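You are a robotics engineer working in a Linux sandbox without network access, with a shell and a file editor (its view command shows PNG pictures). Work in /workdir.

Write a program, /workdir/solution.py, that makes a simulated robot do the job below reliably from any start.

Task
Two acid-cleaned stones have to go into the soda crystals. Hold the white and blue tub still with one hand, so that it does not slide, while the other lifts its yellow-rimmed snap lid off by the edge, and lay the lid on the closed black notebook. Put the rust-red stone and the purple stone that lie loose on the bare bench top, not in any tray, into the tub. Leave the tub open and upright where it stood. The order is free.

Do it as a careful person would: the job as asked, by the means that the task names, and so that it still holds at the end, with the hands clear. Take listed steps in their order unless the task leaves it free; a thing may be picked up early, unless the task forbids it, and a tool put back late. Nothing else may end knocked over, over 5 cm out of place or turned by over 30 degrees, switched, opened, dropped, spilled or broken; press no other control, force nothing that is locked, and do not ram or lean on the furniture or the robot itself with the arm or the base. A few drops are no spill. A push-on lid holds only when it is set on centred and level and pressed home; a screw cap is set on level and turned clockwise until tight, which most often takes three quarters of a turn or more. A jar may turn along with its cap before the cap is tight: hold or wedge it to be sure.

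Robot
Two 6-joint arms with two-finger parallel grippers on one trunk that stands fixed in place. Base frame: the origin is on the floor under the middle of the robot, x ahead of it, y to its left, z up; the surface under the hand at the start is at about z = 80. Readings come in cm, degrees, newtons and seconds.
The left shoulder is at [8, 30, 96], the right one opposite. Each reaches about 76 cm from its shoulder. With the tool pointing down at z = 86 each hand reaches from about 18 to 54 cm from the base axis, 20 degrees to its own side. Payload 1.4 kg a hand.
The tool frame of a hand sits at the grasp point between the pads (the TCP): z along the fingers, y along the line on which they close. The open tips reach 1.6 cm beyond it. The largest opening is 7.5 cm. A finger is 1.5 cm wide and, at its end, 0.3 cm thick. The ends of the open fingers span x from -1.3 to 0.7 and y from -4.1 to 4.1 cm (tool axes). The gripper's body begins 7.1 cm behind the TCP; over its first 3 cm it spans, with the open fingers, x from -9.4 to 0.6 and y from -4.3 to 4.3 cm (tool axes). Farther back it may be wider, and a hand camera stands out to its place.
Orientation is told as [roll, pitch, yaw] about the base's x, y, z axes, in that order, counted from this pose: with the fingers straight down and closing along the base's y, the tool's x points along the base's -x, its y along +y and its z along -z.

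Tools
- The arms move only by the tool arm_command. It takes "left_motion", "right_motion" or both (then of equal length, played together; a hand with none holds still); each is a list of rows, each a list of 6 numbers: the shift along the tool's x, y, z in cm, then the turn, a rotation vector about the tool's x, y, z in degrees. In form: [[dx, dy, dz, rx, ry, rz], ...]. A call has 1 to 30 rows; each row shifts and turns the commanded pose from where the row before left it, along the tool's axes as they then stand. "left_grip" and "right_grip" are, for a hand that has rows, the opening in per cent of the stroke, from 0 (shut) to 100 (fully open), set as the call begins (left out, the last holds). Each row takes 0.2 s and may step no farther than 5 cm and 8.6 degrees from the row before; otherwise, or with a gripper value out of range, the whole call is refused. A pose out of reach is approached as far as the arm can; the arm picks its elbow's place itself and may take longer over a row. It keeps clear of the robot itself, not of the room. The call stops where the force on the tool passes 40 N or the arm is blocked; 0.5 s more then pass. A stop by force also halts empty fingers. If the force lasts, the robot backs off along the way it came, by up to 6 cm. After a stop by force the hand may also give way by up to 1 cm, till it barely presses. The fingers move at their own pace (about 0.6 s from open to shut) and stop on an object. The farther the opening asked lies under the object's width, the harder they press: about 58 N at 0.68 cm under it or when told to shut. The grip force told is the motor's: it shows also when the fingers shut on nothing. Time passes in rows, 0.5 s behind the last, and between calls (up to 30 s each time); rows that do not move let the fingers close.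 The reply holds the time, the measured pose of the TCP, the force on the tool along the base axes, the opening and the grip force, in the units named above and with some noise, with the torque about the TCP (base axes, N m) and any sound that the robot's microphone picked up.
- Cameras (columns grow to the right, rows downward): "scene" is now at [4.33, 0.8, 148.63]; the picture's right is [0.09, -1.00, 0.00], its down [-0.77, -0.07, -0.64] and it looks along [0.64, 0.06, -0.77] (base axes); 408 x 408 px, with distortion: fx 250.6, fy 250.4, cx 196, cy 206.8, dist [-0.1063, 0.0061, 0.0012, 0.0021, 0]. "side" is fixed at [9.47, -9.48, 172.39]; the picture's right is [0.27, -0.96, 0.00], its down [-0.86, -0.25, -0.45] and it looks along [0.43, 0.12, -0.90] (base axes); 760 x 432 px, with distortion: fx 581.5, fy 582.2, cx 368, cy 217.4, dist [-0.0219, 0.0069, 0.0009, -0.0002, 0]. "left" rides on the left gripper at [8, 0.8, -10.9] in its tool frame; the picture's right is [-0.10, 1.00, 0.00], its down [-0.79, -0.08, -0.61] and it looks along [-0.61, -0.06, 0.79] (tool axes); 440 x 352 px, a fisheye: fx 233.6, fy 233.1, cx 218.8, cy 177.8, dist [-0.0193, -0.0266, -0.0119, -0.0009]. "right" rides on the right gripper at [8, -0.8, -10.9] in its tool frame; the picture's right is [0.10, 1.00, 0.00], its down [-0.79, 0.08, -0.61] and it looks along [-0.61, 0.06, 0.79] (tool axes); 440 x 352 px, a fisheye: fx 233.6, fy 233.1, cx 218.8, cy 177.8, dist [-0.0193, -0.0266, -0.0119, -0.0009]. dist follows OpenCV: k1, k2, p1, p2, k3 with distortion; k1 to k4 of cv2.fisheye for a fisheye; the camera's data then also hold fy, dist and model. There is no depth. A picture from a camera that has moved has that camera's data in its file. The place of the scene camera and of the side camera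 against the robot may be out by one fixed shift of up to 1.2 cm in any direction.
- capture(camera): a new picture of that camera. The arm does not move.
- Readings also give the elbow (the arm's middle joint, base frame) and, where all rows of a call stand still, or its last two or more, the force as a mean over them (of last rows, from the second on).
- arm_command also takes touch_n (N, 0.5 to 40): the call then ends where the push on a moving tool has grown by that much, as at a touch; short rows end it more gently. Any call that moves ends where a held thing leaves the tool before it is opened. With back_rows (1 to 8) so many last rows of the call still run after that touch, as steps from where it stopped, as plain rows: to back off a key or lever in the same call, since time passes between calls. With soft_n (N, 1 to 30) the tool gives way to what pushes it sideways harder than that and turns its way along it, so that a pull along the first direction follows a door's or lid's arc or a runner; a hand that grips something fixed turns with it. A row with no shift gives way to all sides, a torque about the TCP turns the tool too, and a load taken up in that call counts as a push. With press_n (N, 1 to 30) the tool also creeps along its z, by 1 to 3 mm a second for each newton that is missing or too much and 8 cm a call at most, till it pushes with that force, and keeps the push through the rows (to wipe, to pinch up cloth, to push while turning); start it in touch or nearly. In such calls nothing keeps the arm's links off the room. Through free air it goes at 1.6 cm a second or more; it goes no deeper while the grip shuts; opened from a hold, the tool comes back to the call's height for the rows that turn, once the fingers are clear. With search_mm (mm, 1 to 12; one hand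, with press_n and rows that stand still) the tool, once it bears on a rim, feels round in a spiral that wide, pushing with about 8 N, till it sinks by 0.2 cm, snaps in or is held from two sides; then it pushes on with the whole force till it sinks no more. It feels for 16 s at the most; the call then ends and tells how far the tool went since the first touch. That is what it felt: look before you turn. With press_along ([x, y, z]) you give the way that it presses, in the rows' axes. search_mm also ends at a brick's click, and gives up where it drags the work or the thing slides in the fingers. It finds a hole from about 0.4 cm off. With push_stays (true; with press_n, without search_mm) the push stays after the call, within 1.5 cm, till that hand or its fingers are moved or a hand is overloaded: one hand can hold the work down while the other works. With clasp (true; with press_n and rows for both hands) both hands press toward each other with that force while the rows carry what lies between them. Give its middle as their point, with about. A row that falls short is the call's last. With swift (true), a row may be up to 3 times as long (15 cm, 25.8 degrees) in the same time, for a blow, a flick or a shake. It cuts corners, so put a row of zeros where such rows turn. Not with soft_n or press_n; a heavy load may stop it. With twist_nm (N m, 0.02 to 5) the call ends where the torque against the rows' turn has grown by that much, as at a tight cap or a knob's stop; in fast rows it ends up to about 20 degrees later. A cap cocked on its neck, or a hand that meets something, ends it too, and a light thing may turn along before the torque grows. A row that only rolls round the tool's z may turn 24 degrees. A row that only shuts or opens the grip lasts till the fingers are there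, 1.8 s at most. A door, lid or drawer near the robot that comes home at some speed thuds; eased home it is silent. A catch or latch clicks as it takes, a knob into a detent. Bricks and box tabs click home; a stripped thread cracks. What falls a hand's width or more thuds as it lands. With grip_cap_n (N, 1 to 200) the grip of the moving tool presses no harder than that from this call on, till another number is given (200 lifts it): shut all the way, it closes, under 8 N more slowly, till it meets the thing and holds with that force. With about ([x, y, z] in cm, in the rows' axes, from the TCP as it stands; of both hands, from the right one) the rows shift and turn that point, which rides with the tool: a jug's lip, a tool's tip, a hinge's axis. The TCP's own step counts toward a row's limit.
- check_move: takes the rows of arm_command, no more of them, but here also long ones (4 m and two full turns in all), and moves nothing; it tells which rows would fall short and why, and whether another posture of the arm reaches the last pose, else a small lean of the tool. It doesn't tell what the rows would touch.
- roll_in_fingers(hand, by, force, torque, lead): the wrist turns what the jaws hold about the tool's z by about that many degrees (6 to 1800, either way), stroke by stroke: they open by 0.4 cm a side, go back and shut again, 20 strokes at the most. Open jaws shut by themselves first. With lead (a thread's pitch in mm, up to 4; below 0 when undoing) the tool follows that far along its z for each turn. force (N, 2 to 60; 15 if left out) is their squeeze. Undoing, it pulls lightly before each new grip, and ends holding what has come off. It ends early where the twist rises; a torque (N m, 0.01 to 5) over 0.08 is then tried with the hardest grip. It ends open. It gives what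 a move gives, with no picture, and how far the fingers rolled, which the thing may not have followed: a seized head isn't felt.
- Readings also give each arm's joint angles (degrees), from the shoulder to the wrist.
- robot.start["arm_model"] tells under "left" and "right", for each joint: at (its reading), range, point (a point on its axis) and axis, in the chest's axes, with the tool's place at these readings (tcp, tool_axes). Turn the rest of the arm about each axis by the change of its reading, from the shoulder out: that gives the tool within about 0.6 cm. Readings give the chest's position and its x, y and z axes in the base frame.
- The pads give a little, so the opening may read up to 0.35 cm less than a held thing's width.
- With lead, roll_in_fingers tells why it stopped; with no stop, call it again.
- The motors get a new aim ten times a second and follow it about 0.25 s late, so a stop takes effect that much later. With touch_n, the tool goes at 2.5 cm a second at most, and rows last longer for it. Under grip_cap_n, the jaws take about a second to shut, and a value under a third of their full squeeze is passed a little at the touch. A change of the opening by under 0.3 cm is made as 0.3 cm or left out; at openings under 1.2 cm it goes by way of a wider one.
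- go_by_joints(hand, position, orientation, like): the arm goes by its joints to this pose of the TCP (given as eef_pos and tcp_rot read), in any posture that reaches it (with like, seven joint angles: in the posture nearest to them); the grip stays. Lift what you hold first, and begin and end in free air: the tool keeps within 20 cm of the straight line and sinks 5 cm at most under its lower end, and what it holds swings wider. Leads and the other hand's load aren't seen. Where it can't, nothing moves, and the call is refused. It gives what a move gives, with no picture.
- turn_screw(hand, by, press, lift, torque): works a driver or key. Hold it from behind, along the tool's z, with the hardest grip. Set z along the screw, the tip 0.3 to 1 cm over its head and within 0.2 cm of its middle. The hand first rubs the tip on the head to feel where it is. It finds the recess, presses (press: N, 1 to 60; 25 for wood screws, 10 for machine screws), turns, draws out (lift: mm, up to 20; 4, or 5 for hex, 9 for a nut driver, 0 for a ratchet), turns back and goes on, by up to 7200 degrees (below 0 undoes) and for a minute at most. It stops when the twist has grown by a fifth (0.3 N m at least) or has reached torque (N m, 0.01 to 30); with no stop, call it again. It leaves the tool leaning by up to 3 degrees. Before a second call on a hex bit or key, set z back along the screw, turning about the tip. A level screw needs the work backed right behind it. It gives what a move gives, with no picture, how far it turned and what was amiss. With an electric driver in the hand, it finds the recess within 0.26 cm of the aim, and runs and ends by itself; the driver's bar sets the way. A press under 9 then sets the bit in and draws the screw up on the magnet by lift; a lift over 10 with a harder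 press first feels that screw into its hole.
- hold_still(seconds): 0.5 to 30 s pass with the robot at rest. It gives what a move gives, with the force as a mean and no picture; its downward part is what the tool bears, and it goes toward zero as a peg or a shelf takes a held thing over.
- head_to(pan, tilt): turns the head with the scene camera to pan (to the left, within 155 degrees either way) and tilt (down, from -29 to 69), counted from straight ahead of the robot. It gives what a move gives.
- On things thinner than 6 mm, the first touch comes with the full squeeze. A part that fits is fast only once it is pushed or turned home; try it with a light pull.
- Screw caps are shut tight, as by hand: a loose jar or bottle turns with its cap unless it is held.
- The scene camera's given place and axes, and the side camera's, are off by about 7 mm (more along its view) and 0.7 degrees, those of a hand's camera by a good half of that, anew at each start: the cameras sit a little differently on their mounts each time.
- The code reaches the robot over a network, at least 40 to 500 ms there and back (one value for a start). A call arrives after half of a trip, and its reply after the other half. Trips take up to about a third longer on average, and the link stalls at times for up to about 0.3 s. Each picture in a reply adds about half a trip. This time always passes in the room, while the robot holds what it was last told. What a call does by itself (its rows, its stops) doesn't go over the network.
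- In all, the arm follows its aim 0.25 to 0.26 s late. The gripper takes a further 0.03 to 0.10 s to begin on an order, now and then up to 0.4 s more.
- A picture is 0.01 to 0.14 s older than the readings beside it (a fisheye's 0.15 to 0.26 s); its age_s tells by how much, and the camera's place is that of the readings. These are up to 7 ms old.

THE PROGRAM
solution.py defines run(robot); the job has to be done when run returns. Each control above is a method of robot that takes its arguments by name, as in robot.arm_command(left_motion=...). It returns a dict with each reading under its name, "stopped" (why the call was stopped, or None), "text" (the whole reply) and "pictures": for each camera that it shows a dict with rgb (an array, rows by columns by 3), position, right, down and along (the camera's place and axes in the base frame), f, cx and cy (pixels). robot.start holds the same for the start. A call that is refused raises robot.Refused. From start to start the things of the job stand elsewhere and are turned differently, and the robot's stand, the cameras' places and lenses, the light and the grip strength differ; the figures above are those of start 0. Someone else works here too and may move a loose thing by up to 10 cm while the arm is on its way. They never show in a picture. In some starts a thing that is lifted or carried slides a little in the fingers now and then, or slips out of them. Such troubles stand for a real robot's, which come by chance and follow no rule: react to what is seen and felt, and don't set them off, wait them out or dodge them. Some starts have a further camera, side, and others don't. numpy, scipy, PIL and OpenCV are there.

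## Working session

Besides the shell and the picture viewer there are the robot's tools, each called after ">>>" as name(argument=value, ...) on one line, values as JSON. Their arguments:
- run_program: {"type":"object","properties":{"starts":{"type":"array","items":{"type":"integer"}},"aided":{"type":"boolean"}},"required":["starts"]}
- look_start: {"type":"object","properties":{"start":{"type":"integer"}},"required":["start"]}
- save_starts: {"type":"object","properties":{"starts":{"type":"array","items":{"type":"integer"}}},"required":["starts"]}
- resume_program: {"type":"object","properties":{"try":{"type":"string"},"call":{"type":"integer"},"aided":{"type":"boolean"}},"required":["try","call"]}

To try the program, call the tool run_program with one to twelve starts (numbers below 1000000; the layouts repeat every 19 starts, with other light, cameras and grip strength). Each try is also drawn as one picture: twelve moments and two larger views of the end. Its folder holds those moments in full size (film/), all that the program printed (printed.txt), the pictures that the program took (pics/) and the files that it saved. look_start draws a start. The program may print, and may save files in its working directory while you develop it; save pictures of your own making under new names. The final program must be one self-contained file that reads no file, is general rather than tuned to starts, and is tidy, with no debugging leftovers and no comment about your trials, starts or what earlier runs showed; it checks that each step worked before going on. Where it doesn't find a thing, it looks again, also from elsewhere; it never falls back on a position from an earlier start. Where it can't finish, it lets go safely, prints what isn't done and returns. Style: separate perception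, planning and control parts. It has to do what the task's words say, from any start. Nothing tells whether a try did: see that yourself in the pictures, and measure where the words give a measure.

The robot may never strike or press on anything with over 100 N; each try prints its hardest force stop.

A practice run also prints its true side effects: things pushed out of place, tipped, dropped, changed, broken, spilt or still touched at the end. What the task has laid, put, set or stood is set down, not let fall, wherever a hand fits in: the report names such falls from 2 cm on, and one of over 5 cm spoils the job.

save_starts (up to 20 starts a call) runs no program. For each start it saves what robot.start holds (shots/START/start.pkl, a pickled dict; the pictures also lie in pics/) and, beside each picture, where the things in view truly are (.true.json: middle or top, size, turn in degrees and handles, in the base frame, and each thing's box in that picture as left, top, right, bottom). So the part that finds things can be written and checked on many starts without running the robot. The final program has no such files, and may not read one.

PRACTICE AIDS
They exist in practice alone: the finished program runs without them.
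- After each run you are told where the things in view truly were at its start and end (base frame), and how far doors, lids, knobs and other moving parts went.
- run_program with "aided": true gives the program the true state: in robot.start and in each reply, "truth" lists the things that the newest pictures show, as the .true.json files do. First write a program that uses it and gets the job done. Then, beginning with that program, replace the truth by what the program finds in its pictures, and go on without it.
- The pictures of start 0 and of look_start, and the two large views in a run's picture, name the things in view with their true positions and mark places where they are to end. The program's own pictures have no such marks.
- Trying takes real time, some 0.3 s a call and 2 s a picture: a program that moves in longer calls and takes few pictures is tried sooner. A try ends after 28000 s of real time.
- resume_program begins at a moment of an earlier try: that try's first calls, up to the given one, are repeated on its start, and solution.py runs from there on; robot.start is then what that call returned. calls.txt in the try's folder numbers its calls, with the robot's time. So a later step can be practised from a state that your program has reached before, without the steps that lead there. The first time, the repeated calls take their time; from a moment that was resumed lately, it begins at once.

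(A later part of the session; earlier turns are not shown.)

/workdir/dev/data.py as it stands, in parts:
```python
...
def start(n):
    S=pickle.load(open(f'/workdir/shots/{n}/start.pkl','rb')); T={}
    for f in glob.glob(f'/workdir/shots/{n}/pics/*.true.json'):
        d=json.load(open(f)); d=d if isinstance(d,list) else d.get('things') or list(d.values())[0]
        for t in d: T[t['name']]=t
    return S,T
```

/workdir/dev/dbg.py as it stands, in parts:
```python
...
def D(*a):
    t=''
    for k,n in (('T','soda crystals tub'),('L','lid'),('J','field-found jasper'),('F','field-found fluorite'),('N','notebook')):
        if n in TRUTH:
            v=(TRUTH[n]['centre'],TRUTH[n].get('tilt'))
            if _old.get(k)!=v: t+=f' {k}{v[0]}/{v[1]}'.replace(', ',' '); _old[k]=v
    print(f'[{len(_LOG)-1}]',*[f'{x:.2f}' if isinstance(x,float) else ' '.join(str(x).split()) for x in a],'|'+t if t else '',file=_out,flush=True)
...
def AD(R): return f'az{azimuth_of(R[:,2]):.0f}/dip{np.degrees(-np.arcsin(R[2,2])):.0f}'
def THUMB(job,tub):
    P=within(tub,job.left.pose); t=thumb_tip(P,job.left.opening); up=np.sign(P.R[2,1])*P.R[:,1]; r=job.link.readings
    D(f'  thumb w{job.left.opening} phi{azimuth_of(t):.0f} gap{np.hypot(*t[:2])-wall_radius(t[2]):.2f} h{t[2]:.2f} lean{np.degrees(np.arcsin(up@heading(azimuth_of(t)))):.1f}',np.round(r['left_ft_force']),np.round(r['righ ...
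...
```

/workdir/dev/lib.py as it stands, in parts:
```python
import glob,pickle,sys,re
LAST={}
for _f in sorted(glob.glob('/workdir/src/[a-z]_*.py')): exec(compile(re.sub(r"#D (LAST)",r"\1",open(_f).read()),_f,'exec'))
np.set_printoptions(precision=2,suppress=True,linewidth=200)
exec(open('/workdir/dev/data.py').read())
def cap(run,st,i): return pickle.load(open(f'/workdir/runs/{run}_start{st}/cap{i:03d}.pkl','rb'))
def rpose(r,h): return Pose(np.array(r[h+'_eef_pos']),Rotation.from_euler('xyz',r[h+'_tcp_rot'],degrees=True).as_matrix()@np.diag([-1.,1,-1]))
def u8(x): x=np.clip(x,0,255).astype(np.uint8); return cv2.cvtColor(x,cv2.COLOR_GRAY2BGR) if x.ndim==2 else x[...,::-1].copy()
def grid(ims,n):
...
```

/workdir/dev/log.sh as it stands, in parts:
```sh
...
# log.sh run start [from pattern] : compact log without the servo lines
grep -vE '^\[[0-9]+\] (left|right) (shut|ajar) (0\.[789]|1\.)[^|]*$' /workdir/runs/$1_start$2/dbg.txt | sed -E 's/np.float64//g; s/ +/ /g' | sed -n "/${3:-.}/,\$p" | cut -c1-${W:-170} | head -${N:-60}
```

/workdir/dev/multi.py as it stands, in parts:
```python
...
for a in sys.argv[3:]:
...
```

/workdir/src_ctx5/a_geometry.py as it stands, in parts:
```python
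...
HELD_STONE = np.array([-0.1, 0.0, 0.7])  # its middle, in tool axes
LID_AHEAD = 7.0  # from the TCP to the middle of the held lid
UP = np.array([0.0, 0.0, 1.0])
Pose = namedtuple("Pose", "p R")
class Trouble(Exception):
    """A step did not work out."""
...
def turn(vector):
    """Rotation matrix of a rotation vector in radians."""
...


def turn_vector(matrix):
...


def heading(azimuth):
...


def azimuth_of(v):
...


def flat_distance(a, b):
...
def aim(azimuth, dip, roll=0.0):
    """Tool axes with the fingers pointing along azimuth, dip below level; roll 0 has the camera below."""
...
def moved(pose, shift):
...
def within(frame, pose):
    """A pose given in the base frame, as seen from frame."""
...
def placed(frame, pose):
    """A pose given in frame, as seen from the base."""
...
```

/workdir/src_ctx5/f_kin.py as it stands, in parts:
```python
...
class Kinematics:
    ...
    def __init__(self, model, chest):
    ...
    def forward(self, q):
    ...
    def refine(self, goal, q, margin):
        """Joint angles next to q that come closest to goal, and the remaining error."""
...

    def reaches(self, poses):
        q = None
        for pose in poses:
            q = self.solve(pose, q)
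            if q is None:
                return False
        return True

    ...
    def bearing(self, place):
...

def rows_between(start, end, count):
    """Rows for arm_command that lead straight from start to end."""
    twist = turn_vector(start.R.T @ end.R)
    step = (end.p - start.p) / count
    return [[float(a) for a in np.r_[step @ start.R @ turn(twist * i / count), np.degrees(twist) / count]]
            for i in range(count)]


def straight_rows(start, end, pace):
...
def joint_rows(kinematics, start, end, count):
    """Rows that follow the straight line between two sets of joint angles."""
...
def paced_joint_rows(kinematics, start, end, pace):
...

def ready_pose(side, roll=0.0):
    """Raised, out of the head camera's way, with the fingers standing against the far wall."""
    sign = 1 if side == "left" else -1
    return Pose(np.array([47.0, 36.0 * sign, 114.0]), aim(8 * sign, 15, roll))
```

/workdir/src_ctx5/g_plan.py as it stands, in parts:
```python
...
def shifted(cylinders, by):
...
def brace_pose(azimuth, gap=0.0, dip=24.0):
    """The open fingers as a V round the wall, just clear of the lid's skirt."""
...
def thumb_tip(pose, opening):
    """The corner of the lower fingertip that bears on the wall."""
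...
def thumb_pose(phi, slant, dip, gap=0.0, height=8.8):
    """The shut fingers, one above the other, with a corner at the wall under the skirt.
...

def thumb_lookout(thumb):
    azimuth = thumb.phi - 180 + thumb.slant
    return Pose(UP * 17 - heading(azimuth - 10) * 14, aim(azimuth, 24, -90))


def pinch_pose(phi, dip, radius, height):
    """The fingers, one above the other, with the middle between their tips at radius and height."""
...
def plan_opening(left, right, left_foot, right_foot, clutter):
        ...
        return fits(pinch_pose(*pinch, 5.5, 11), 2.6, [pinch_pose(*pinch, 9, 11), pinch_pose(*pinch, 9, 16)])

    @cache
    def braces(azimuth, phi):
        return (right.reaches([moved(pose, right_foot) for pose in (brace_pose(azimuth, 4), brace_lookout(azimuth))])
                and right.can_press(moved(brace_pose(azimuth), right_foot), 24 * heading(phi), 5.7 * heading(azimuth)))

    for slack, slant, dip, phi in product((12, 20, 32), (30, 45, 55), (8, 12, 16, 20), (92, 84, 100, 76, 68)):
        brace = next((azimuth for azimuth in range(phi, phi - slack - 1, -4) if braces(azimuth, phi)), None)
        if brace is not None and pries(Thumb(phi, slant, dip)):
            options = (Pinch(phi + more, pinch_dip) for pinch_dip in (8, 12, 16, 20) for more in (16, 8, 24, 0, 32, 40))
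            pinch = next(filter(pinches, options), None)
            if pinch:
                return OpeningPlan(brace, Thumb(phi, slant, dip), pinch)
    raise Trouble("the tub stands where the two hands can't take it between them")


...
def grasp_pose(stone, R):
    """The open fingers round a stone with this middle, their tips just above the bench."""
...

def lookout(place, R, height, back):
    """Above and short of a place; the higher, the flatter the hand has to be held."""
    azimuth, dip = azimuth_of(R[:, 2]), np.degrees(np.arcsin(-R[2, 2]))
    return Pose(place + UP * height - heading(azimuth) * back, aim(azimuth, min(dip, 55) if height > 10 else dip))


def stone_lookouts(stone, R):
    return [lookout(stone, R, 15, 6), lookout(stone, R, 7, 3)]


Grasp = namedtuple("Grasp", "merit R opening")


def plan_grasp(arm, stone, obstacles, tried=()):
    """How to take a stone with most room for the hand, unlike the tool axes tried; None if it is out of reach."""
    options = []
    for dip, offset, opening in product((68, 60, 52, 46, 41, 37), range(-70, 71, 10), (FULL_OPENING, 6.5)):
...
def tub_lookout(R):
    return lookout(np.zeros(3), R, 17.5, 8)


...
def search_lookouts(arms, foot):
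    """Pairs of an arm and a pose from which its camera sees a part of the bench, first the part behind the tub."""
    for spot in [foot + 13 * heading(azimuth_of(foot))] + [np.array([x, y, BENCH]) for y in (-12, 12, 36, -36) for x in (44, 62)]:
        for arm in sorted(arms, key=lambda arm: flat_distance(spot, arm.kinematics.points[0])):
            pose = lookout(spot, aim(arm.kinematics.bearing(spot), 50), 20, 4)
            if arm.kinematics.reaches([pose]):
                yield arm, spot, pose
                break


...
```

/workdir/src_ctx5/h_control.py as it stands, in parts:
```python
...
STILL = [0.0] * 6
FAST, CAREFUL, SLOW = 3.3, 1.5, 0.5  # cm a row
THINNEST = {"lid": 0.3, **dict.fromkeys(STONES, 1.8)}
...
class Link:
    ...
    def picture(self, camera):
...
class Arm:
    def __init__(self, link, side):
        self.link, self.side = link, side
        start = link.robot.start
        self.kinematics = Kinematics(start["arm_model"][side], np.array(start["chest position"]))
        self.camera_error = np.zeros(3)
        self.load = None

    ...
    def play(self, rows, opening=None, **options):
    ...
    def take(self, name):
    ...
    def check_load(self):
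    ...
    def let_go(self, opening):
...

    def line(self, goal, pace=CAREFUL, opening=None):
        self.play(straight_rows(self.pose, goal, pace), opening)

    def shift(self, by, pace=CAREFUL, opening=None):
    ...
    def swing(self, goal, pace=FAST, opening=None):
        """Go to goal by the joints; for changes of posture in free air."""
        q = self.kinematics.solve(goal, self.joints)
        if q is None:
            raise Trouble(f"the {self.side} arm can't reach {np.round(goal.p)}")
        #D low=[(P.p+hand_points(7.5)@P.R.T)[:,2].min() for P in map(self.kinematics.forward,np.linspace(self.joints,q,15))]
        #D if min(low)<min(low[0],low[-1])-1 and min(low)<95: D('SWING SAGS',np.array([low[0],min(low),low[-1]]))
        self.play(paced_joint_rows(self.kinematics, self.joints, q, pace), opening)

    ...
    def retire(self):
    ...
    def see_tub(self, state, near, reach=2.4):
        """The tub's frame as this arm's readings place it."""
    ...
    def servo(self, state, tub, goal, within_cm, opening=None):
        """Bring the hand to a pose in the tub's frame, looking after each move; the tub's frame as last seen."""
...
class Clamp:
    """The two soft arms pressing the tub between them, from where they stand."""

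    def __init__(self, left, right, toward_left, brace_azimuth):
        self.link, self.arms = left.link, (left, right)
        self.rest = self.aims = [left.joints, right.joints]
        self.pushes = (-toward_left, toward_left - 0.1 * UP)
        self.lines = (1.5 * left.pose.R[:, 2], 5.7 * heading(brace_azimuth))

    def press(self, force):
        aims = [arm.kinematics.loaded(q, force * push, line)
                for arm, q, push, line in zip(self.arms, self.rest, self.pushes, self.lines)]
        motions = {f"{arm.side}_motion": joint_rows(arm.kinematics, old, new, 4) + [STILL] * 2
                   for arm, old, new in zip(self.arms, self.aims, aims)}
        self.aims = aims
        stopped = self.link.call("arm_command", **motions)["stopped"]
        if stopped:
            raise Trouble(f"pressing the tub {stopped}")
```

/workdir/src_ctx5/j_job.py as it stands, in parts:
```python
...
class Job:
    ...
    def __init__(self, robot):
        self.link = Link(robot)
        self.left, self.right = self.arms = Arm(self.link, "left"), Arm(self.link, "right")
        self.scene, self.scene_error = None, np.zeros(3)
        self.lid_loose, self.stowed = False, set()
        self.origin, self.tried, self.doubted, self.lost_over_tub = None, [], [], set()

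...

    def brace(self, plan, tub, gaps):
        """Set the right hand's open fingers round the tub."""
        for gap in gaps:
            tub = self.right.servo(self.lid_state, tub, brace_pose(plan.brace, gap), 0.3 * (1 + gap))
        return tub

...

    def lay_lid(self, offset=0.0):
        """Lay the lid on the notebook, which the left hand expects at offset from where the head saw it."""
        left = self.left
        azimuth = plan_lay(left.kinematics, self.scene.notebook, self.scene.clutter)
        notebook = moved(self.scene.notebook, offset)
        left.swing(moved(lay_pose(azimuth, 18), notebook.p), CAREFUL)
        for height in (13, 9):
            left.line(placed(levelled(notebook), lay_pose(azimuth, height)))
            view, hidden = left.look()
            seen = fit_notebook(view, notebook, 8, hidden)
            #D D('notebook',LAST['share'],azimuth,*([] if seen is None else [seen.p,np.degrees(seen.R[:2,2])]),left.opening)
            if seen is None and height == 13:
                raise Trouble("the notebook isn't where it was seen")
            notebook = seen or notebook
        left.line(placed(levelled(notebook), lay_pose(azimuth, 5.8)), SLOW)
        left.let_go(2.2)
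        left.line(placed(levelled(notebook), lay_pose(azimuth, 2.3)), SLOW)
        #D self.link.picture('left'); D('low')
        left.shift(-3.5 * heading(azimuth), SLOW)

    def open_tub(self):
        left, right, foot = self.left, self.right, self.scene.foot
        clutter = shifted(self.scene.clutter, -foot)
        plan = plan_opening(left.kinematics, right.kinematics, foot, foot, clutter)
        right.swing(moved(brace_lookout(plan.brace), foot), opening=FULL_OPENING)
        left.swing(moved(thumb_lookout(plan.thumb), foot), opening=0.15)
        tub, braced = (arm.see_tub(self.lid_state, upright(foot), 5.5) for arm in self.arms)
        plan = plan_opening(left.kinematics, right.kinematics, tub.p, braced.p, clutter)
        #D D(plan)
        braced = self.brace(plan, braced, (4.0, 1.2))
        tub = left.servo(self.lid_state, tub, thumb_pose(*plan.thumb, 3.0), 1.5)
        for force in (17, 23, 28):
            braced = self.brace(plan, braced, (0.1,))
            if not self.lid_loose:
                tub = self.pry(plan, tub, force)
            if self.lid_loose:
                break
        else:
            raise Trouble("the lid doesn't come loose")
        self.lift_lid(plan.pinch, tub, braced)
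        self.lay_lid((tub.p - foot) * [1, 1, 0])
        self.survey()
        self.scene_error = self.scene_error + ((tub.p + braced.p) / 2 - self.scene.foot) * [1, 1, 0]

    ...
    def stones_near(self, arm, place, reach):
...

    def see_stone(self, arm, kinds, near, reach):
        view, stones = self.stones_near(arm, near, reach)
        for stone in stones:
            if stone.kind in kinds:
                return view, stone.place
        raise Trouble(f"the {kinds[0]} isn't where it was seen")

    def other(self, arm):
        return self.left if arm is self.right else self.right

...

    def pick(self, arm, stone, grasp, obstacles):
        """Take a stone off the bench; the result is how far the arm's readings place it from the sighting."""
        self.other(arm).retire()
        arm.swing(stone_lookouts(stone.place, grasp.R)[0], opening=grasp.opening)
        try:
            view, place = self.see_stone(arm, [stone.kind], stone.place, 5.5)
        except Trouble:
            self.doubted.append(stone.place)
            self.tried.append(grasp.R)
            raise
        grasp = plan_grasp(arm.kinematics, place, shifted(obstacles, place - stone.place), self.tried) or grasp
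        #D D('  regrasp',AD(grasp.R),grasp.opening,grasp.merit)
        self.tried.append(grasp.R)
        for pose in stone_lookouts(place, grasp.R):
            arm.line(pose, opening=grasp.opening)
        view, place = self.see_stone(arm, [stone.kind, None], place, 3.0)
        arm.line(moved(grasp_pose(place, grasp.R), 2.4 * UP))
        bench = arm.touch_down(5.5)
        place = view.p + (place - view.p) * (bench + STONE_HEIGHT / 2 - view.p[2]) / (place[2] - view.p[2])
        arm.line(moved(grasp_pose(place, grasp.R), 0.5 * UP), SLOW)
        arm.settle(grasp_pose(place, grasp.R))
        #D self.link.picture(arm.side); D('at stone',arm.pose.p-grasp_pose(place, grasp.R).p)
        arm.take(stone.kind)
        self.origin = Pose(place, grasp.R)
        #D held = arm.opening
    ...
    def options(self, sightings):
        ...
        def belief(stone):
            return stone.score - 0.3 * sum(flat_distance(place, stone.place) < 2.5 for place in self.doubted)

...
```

```bash
cd /workdir && for s in 25 7; do grep -hv camera runs/042_start$s/dbg.txt | sed -E 's/ +/ /g; s/\|.*//; s/\[ /[/g; s/ \]/]/g; s/^\[1\]//' | cut -c1-190; echo; done
```

```text
 right [26. 39. 63. 17. 56. -17.] 
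 on 1.0 [0.9 -1.1 1. 0.5 0.9 1.] 
 back 5: lost [0.3 1.5 0.9 0.9 0.3 0.7] 
 on 0.5 [-0.3 0.1 -0.4 -0.6 0. -0.5] still [0. 0. 0. 0. 0. 0.] 
 steps .8 [0.3 0.1 0.2 -0.1 0. 0.3] [1. 0.1 0.8 1.3 0.9 1.] [1.8 0.7 1.9 1.4 1.4 1.6] [2.7 1.3 2.4 2.1 2.2 2.7] [3.4 1.7 2.4 3.7 3.3 3.3] 
 right [20. 17. 100. 28. 90. -0.] 
 on 1.0 [1. -1.2 1.3 0.9 0.8 0.9] 
 back 5: lost [0.4 1.3 1.1 0.8 0.8 0.5] 
 on 0.5 [-0.4 0.4 -0.5 -0.7 -0.6 -0.6] still [0. 0. 0. 0. 0. 0.] 
 steps .8 [0.3 0. 0.1 0.2 0.4 0.8] [1.4 0. 0.1 1.2 1.2 1.4] [2.1 0.9 1.5 1.5 2. 2.1] [3.1 1.7 2. 2.6 2.9 3.1] [3.8 2.6 3. 3.5 3.6 3.9] 
 left [-9. 16. 125. -33. 25. 100.] 
 on 1.0 [1.2 -1.1 0.8 1.9 0.9 0.6] 
 back 5: lost [0.2 1. 0.4 1.4 0.6 0.2] 
 on 0.5 [-0.4 0.5 -0.6 -0.2 -0.5 -0.6] still [0. 0. 0. 0. 0. 0.] 
 steps .8 [0.3 0. 0.6 -1.7 0.2 1.3] [0.9 0.2 1.3 -0.4 0.6 1.8] [1.8 1.3 2.3 -0.1 1.6 2.7] [2.7 1.7 2.7 0.6 2.2 3.4] [3.4 2.9 3.3 2.5 3.2 3.8] 

 right [26. 40. 62. 16. 56. -17.] 
 on 1.0 [0.9 -0.8 1.5 0.6 0.9 1.1] 
 back 5: lost [0.2 1.6 -0.3 1.9 0.8 0.5] 
 on 0.5 [-0.5 0.2 0. -1.2 -0.7 -0.4] still [0. 0. 0. 0. 0. 0.] 
 steps .8 [0.4 0. 0. 0.1 0.3 0.2] [1.4 0.3 1.7 0.8 1.3 1.] [2.2 0.8 2.5 1.6 2.1 1.8] [3.1 1.6 3.4 2.1 2.9 2.6] [3.6 2.4 4.2 2.8 3.5 3.4] 
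 right [20. 18. 99. 28. 89. -1.] 
 on 1.0 [1.1 -1.7 1.8 0.6 1.2 1.2] 
 back 5: lost [0.4 1.2 0.8 1. 0.4 0.5] 
 on 0.5 [-0.6 0.4 -0.5 -0.4 -0.6 -0.6] still [0. 0. 0. 0. 0. 0.] 
 steps .8 [0.2 0.1 0.6 -0.1 0.1 0.1] [0.9 0.2 0.7 1.5 1. 0.9] [1.7 1.2 1.2 2. 1.9 1.5] [2.6 1.9 2.2 2.6 2.5 2.4] [3.5 3.2 3.5 3.1 3.4 3.3] 
 left [-9. 16. 125. -32. 25. 99.] 
 on 1.0 [0.9 -0.8 1. 1.1 0.7 1.] 
 back 5: lost [0.4 1.2 0.5 1.5 0.8 0.4] 
 on 0.5 [-0.6 0.5 -0.1 -1.5 -0.8 -0.5] still [0. 0. 0. 0. 0. 0.] 
 steps .8 [0.5 0.1 0. 0.2 0.3 0.7] [1.2 0.2 0.4 1.6 0.8 1.3] [2.1 1.3 1.3 2.9 2. 1.8] [2.8 2.1 2.4 2.9 2.9 3.3] [3.8 2.8 2.9 3.6 3.6 3.5] 
```

```bash
cd /workdir && python3 - <<'E'
def sub(p,a,b):
    s=open(p).read(); assert s.count(a)==1,(p,a,s.count(a)); open(p,'w').write(s.replace(a,b))
k='src/f_kin.py'
sub(k,'''    def reaches(self, poses):''','''    def play(self, pose):
        """How far friction lets each joint lag behind its aim; the shoulder's grows with the reach."""
        return np.array([0.15, flat_distance(pose.p, self.points[0]) / 80, 0.35, 0.4, 0.25, 0.2])

    def leading(self, pose, q, lag):
        """The aim that leads the tool at pose, with joint angles q, by lag."""
        return placed(pose, within(self.forward(q), self.forward(q + lag)))

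    def reaches(self, poses):''')
s=open(k).read()
a=s.index('def rows_between'); b=s.index('def ready_pose')
s=s[:a]+'''def pose_gap(start, end):
    """The length of a move, with two degrees counted as one cm."""
    return max(np.linalg.norm(end.p - start.p), np.degrees(np.linalg.norm(turn_vector(start.R.T @ end.R))) / 2)


def straight_path(start, end, pace):
    twist, count = turn_vector(start.R.T @ end.R), int(pose_gap(start, end) / pace) + 1
    return [Pose(start.p + share * (end.p - start.p), start.R @ turn(share * twist)) for share in np.arange(1, count + 1) / count]


def joint_path(kinematics, start, end, count):
    return [kinematics.forward(q) for q in np.linspace(start, end, count + 1)]


def paced_joint_path(kinematics, start, end, pace):
    fine = joint_path(kinematics, start, end, 12)
    return joint_path(kinematics, start, end, int(12 * max(map(pose_gap, fine, fine[1:])) / pace) + 1)[1:]


def rows_along(poses):
    """Rows for arm_command that lead from the first pose through the others."""
    steps = [within(start, end) for start, end in zip(poses, poses[1:])]
    return [[float(a) for a in np.r_[step.p, np.degrees(turn_vector(step.R))]] for step in steps]


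'''+s[b:]
open(k,'w').write(s)
c='src/h_control.py'
sub(c,'''        self.camera_error = np.zeros(3)
''','''        self.camera_error, self.lag = np.zeros(3), np.zeros(6)
''')
sub(c,'''    def line(self, goal, pace=CAREFUL, opening=None):
        self.play(straight_rows(self.pose, goal, pace), opening)
''','''    def trace(self, path, opening=None):
        """Lead the hand along a path of poses, taking up each joint's play where it turns back."""
        arm = self.kinematics
        q = arm.refine(self.pose, self.joints, 0)[0]
        aims = [arm.leading(self.pose, q, self.lag)]
        for pose in path:
            before, q = q, arm.refine(pose, q, 0)[0]
            self.lag = np.clip(self.lag + 6 * (q - before), -arm.play(pose), arm.play(pose))
            aims += straight_path(aims[-1], arm.leading(pose, q, self.lag), 4.0)
        self.play(rows_along(aims), opening)

    def line(self, goal, pace=CAREFUL, opening=None):
        self.trace(straight_path(self.pose, goal, pace), opening)
''')
sub(c,'''        self.play(paced_joint_rows(self.kinematics, self.joints, q, pace), opening)''','''        self.trace(paced_joint_path(self.kinematics, self.joints, q, pace), opening)''')
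sub(c,'''    def __init__(self, left, right, toward_left, brace_azimuth):
        self.link, self.arms = left.link, (left, right)
        self.rest = self.aims = [left.joints, right.joints]
        self.pushes = (-toward_left, toward_left - 0.1 * UP)
        self.lines = (1.5 * left.pose.R[:, 2], 5.7 * heading(brace_azimuth))
''','''    def __init__(self, left, right, left_push, right_push):
        self.link, self.arms = left.link, (left, right)
        self.rest = [arm.joints for arm in self.arms]
        self.aims = [arm.joints + arm.lag for arm in self.arms]
        self.pushes = (left_push, right_push - 0.1 * UP)
        self.lines = (1.5 * left.pose.R[:, 2], 5.7 * right_push)
        left.lag = right.lag = np.zeros(6)
''')
sub(c,'''joint_rows(arm.kinematics, old, new, 4) + [STILL] * 2''','''rows_along(joint_path(arm.kinematics, old, new, 4)) + [STILL] * 2''')
g='src/g_plan.py'
sub(g,'''    def braces(azimuth, phi):''','''    def braces(azimuth):''')
sub(g,'''right_foot), 24 * heading(phi), 5.7''','''right_foot), 24 * heading(azimuth), 5.7''')
sub(g,'''next((azimuth for azimuth in range(phi, phi - slack - 1, -4) if braces(azimuth, phi)), None)''','''next(filter(braces, range(phi, phi - slack - 1, -4)), None)''')
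sub(g,'''def thumb_lookout(thumb):''','''def thumb_seated(thumb, pose, opening):
    """Whether the fingertip, at pose in the tub's frame, bears on the wall at the place meant."""
    tip = thumb_tip(pose, opening)
    return abs(azimuth_of(tip) - thumb.phi) < 9 and 7.9 < tip[2] < 9.6


def thumb_lookout(thumb):''')
j='src/j_job.py'
s=open(j).read()
a=s.index('    def brace(self'); b=s.index('    def lay_lid')
s=s[:a]+'''    def brace(self, plan, tub):
        """Set the right hand's open fingers round the tub."""
        for _ in range(3):
            for gap in (1.2, 0.1):
                goal = brace_pose(plan.brace, gap)
                tub = self.right.servo(self.lid_state, tub, goal, 0.3 * (1 + gap))
            if np.linalg.norm(within(tub, self.right.pose).p - goal.p) < 0.7:
                return tub
        raise Trouble("the right hand doesn't come to rest at the tub")

    def clamp_holds(self, clamp, thumb, tub):
        """Raise the clamp's force in stages, as long as the tub stands straight between the hands."""
        clamp.press(0.25 * self.clamp_force)
        for share in (0.55, 1.0):
            clamp.press(share * self.clamp_force)
            clamped = self.left.see_tub("shut", tub)
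            #D THUMB(self,clamped)
            leans = clamped.R[:, 2] @ tub.R[:, 2] < np.cos(np.radians(3.5))
            if leans or not thumb_seated(thumb, within(clamped, self.left.pose), self.left.opening):
                return False
        return True

    def spread_thumb(self):
        """Open the left fingers bit by bit, the lower one staying where it is, till the lid pops."""
        opening, upward = 0.06, np.sign(self.left.pose.R[2, 1])
        for wider in (0.6, 1.05, 1.45, 1.8, 2.15, 2.5):
            self.left.play([[0.0, float(upward * (wider - opening) / 4), 0.0, 0.0, 0.0, 0.0]] * 2 + [STILL] * 3, wider)
            opening = wider
            if "pop" in self.link.sounds:
                break
        #D D('pried',self.link.sounds,self.clamp_force,opening)

    def pry(self, plan, tub):
        """Clamp the tub between the hands and push the lid's edge up."""
        left, outward = self.left, heading(plan.thumb.phi)
        for gap, tolerance in ((3.0, 1.5), (1.0, 0.3), (0.05, 0.3)):
            tub = left.servo("shut", tub, thumb_pose(*plan.thumb, gap), tolerance, opening=0.15)
        clamp = Clamp(left, self.right, -tub.R @ outward, heading(plan.brace))
        self.link.sounds = ""
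        try:
            if self.clamp_holds(clamp, plan.thumb, tub):
                self.spread_thumb()
                self.clamp_force = min(self.clamp_force + 4, 25)
        finally:
            clamp.press(5.0)
            clamp.press(-1.0)
            self.lid_loose = "pop" in self.link.sounds
            left.shift(2 * outward)
        return left.see_tub(self.lid_state, tub)

    def tub_stands(self, braced):
        """Whether the right hand still sees the tub in the frame in which it braced it."""
        try:
            tub = self.right.see_tub("ajar", braced)
        except Trouble:
            return False
        return abs(tub.p[2] - braced.p[2]) < 1.2 and tub.R[:, 2] @ braced.R[:, 2] > np.cos(np.radians(7))

    def lift_lid(self, pinch, tub, braced):
        """Pinch the loosened lid by its edge and lift it off."""
        left, outward = self.left, heading(pinch.phi)
        for radius, tolerance in ((7.2, 0.4), (5.55, 0.3)):
            tub = left.servo("ajar", tub, pinch_pose(*pinch, radius, 11.1), tolerance, opening=2.6)
        left.shift(-self.pinch_depth * outward, SLOW)
        left.take("lid")
        #D D('pinched',left.opening)
        left.shift(3.5 * UP, SLOW)
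        if left.opening < THINNEST["lid"]:
            self.pinch_depth = min(self.pinch_depth + 0.4, 1.6)
        elif not self.tub_stands(braced):
            self.lid_loose = False
            left.shift(-3.5 * UP, SLOW)
            left.let_go(2.6)
            raise Trouble("the tub rises with its lid")
        left.shift(2.5 * UP + 3 * outward, SLOW)
        #D self.link.picture('left'); D('lifted',left.opening)
        left.check_load()

'''+s[b:]
a=s.index('        braced = self.brace(plan, braced, (4.0'); b=s.index('        self.lift_lid(plan.pinch')
s=s[:a]+'''        braced = right.servo(self.lid_state, braced, brace_pose(plan.brace, 4.0), 1.5)
        for _ in range(4):
            braced = self.brace(plan, braced)
            if not self.lid_loose:
                tub = self.pry(plan, tub)
            if self.lid_loose:
                break
        else:
            raise Trouble("the lid doesn't come loose")
'''+s[b:]
s=s.replace('''        self.lid_loose, self.stowed = False, set()
''','''        self.lid_loose, self.clamp_force, self.pinch_depth = False, 17.0, 0.4
        self.stowed = set()
''')
open(j,'w').write(s)
E
grep -n "straight_rows\|joint_rows\|rows_between" src/*; dev/build.sh; sed -E 's/np.float64//g; s/ +/ /g' runs/038_start13/dbg.txt | sed -n '/scene.*lid \[/,$p' | cut -c1-170 | head -42
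```

```text
[27] scene 0.82 foot [46.45 0.49] nb [50.5 35.5] lid [50. 35. 82.15] purp [66.23 -0.89] 0.95 rust [ 83.08 -33.03] 0.87 
[28] scene 0.77 foot [47.33 -0.13] nb [51.25 34.75] lid [51. 34.5 82.15] purp [67.22 -1.47] 0.97 
[28] pick purple stone right az45/dip37 6.50 -4.88 direct 
[29] right near [67.22 -1.47 81.4 ] purp [67.97 -0.94] 0.76 rust [67.99 3.78] 0.72 
[29] regrasp az35/dip37 6.50 -5.04 
[30] right near [67.97 -0.94 81.4 ] purp [67.69 -1.73] 0.78 
[30] touch 79.79 [0.22 0.37 0.47 0.41 0.64 0.45 0.05 0.07] [-10. -5. 7.] 
[31] at stone [0.08 0.08 0.24] 
[32] held 3.30 3.30 | F[66.8 -2.2 81.4]/2
[33] right open 0.91 foot [47.47 -0.16 79.61] tilt [ 0.89 -0.94] tcp [-6.74 -4.68 18.15] | F[40.6 -5.3 97.7]/16
[33] release 5.30 [-0.09 -0.07 5.93] az36/dip72 
[34] right open 0.96 foot [47.51 -0.38 79.79] tilt [ 0.32 -1.09] tcp [-0.29 0.29 14.93] | F[46.9 -0.4 94.6]/34
[35] right open 0.92 foot [47.56 -0.42 79.83] tilt [ 0.38 -1.2 ] tcp [-0.19 0.03 14. ] | F[47.0 -0.7 93.7]/35
[35] HELD [ 0.24 -0.18 0.29] 
[36] right open 0.76 foot [48.04 -0.31 79.87] tilt [ 0.71 -0.89] tcp [-0.22 -0.1 5.9 ] | T[47.7 -0.4 85.4]/0 F[47.4 -0.6 85.6]/34
[36] in [-0.13 -0.03 -0.03] 3.30 
[37] out | T[47.6 -0.2 85.4]/0 F[47.2 -0.8 83.0]/8
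[38] scene 0.79 foot [47.68 0.12] nb [51.25 34.75] lid [51. 34.5 82.15] 
[39] left near [60.68 0.16 80. ] None [ 83.12 -24.28] 0.95 
[40] right near [ 44. -12. 80.] rust [58.53 -1.69] 0.69 
[41] right near [ 62. -12. 80.] None [ 84.81 -27.67] 0.87 rust [ 82.87 -34.39] 0.86 rust [58.7 -0.5] 0.85 
[41] pick rust-red stone right az79/dip41 6.50 -2.31 direct 
[42] right near [58.7 -0.5 81.4] 
[42] TROUBLE the rust-red stone isn't where it was seen 
[43] scene 0.79 foot [47.68 0.11] nb [51.25 34.75] lid [51. 34.5 82.15] 
[44] left near [60.68 0.15 80. ] None [ 83.05 -24.24] 0.96 
[45] right near [ 44. -12. 80.] rust [58.52 -1.67] 0.73 
[46] right near [ 62. -12. 80.] rust [ 83. -34.44] 0.89 None [ 84.66 -27.56] 0.87 rust [58.71 -0.46] 0.86 
[46] pick rust-red stone left az-80/dip41 6.50 -3.72 direct 
[47] left near [58.71 -0.46 81.4 ] None [57.8 0.97] 0.97 None [48.66 3.08] 0.85 | F[47.2 -0.8 82.9]/7
[47] TROUBLE the rust-red stone isn't where it was seen 
[48] scene 0.79 foot [47.69 0.12] nb [51.25 34.75] lid [51. 34.5 82.15] 
[49] left near [60.69 0.15 80. ] None [ 83.2 -24.39] 0.93 
[50] right near [ 44. -12. 80.] 
[51] right near [ 62. -12. 80.] None [ 84.84 -27.64] 0.91 rust [ 82.8 -34.4] 0.90 rust [58.77 -0.43] 0.89 
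[52] left near [44. 12. 80.] rust [56.91 1.83] 0.90 
[53] left near [62. 12. 80.] None [84.11 2. ] 0.88 rust [58.41 0.32] 0.78 
[54] left near [44. 36. 80.] None [58.46 59.36] 0.85 
[55] left near [62. 36. 80.] 
[56] right near [ 44. -36. 80.] 
[57] right near [ 62. -36. 80.] rust [ 83.75 -34.44] 0.88 None [ 85.71 -27.55] 0.76 
[57] TROUBLE no stone is found on the bench 
```

```bash
cd /workdir && python3 dev/multi.py 3 0.9 038:13:39 038:13:42 038:13:47 038:13:41 038:13:53 038:13:38:130,130,270,270
```

```text
(no output)
```

View /workdir/v/a.png

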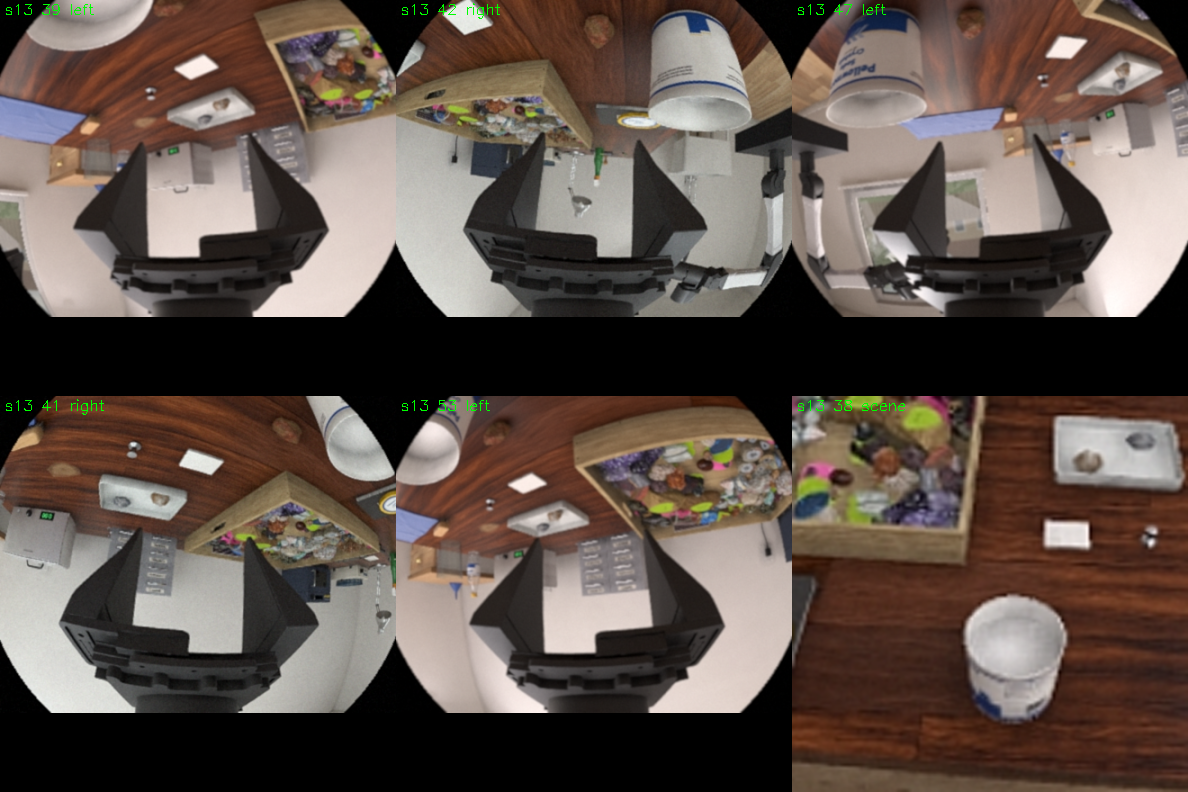

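```bash
cd /workdir && cat > dev/sub.py <<'E'
def sub(p,a,b):
    p='/workdir/src/'+p; s=open(p).read(); assert s.count(a)==1,(p,a,s.count(a)); open(p,'w').write(s.replace(a,b))
def between(p,a,b,new):
    p='/workdir/src/'+p; s=open(p).read(); i=s.index(a); j=s.index(b,i) if b else len(s); open(p,'w').write(s[:i]+new+s[j:])
E
python3 - <<'E'
exec(open('/workdir/dev/sub.py').read())
between('g_plan.py','def lookout(','Grasp = ','''def lookout(place, R, height, back):
    """Above a place and short of it by back, or by as much as keeps it well inside the hand camera's picture.

    The higher the hand, the flatter it has to be held."""
    azimuth, dip = azimuth_of(R[:, 2]), np.degrees(np.arcsin(-R[2, 2]))
    dip = min(dip, 55) if height > 10 else dip
    eye = aim(0, dip) @ HAND_CAMERA
    back = max(back, (height + eye[2]) / np.tan(np.radians(dip - 9)) + eye[0])
    return Pose(place + UP * height - heading(azimuth) * back, aim(azimuth, dip))


def stone_lookouts(stone, R):
    return [lookout(stone, R, 15, 6), lookout(stone, R, 7, 3)]


''')
sub('g_plan.py','lookout(np.zeros(3), R, 17.5, 8)','lookout(7 * UP, R, 10.5, 8)')
sub('g_plan.py','aim(arm.kinematics.bearing(spot), 50), 20, 4)','aim(arm.kinematics.bearing(spot), 55), 20, 13)')
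sub('a_geometry.py','''LID_AHEAD =''','''HAND_CAMERA = np.array([8.0, 0.0, -10.9])  # in tool axes
LID_AHEAD =''')
between('j_job.py','    def see_stone(','    def other(','''    def see_stone(self, arm, stone, reach, surely):
        """The picture, and the sighting in it that matches stone; unless surely, its colour may be unclear."""
        view, stones = self.stones_near(arm, stone.place, reach)
        for kind in [stone.kind] if surely else [stone.kind, None]:
            alike = [other for other in stones if other.kind == kind]
            if alike:
                return view, min(alike, key=lambda other: flat_distance(other.place, stone.place))
        raise Trouble(f"the {stone.kind} isn't where it was seen")

''')
between('j_job.py','    def pick(','        arm.line(moved(grasp_pose(place, grasp.R), 2.4','''    def approach(self, arm, stone, grasp, obstacles):
        """Close in on a stone, looking twice; the grasp, the last picture and the stone's place in it."""
        try:
            arm.swing(stone_lookouts(stone.place, grasp.R)[0], opening=grasp.opening)
            first = self.see_stone(arm, stone, 5.5, surely=False)[1]
            grasp = plan_grasp(arm.kinematics, first.place, shifted(obstacles, first.place - stone.place), self.tried) or grasp
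            #D D('  regrasp',AD(grasp.R),grasp.opening,grasp.merit)
            for pose in stone_lookouts(first.place, grasp.R):
                arm.line(pose, opening=grasp.opening)
            view, second = self.see_stone(arm, first._replace(kind=stone.kind), 3.0, surely=first.kind is None)
        except Trouble:
            self.doubted.append(stone.place)
            raise
        finally:
            self.tried.append(grasp.R)
        return grasp, view, second.place

    def pick(self, arm, stone, grasp, obstacles):
        """Take a stone off the bench; the result is how far the arm's readings place it from the sighting."""
        self.other(arm).retire()
        grasp, view, place = self.approach(arm, stone, grasp, obstacles)
''')
sub('j_job.py','stone.score - 0.3 * sum(','stone.score - 0.15 * sum(')
E
dev/build.sh; python3 dev/t26.py | cut -c1-200 | head -24
```

```text
0 [45. 16.] (92, (92, 30, 8), (108, 8)) (92, (92, 30, 8), (108, 8)) [5.8, 7.6] 0.2s
1 [63. 11.] (72, (84, 30, 8), (100, 8)) (68, (76, 45, 8), (100, 8)) [7.6, None] 0.4s
2 [45.  1.] (92, (92, 30, 8), (108, 8)) (92, (92, 30, 8), (108, 8)) [5.8, 5.8] 0.1s
3 [43. 14.] (92, (92, 30, 8), (108, 8)) (92, (92, 30, 8), (108, 8)) [5.8, 7.1] 0.2s
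4 [54. 17.] (88, (92, 30, 8), (108, 8)) (84, (92, 30, 8), (108, 8)) [5.8, None] 0.4s
5 [52. 12.] (92, (92, 30, 8), (108, 8)) (88, (92, 30, 8), (108, 8)) [5.8, 8.0] 0.2s
6 [64. 15.] (68, (76, 55, 8), (108, 8)) (60, (76, 55, 8), (108, 8)) [7.6, None] 2.0s
7 [40.  9.] (92, (92, 30, 8), (108, 8)) (92, (92, 30, 8), (108, 8)) [5.8, 5.8] 0.2s
8 [49.  2.] (92, (92, 30, 8), (108, 8)) (92, (92, 30, 8), (108, 8)) [5.8, 6.1] 0.2s
9 [46. 21.] (92, (92, 30, 8), (108, 8)) (92, (92, 30, 8), (108, 8)) [5.8, 8.9] 0.5s
10 [51. 13.] (92, (92, 30, 8), (108, 8)) (92, (92, 30, 8), (108, 8)) [5.8, 8.0] 0.2s
11 [44. 14.] (92, (92, 30, 8), (108, 8)) (92, (92, 30, 8), (108, 8)) [5.8, 7.1] 0.2s
12 [43. 18.] (92, (92, 30, 8), (108, 8)) (92, (92, 30, 8), (108, 8)) [5.8, 8.0] 0.2s
13 [46.  1.] (92, (92, 30, 8), (108, 8)) (92, (92, 30, 8), (108, 8)) [5.8, 5.8] 0.1s
14 [41. 12.] (92, (92, 30, 8), (108, 8)) (92, (92, 30, 8), (108, 8)) [5.8, 6.1] 0.4s
15 [56.  8.] (88, (92, 30, 8), (108, 8)) (84, (92, 30, 8), (108, 8)) [6.1, 8.0] 0.3s
16 [43.  2.] (92, (92, 30, 8), (108, 8)) (92, (92, 30, 8), (108, 8)) [5.8, 5.8] 0.1s
17 [44. 13.] (92, (92, 30, 8), (108, 8)) (92, (92, 30, 8), (108, 8)) [5.8, 7.1] 0.1s
18 [56. 15.] (84, (92, 30, 8), (108, 8)) (80, (92, 30, 8), (108, 8)) [5.8, None] 0.3s
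```

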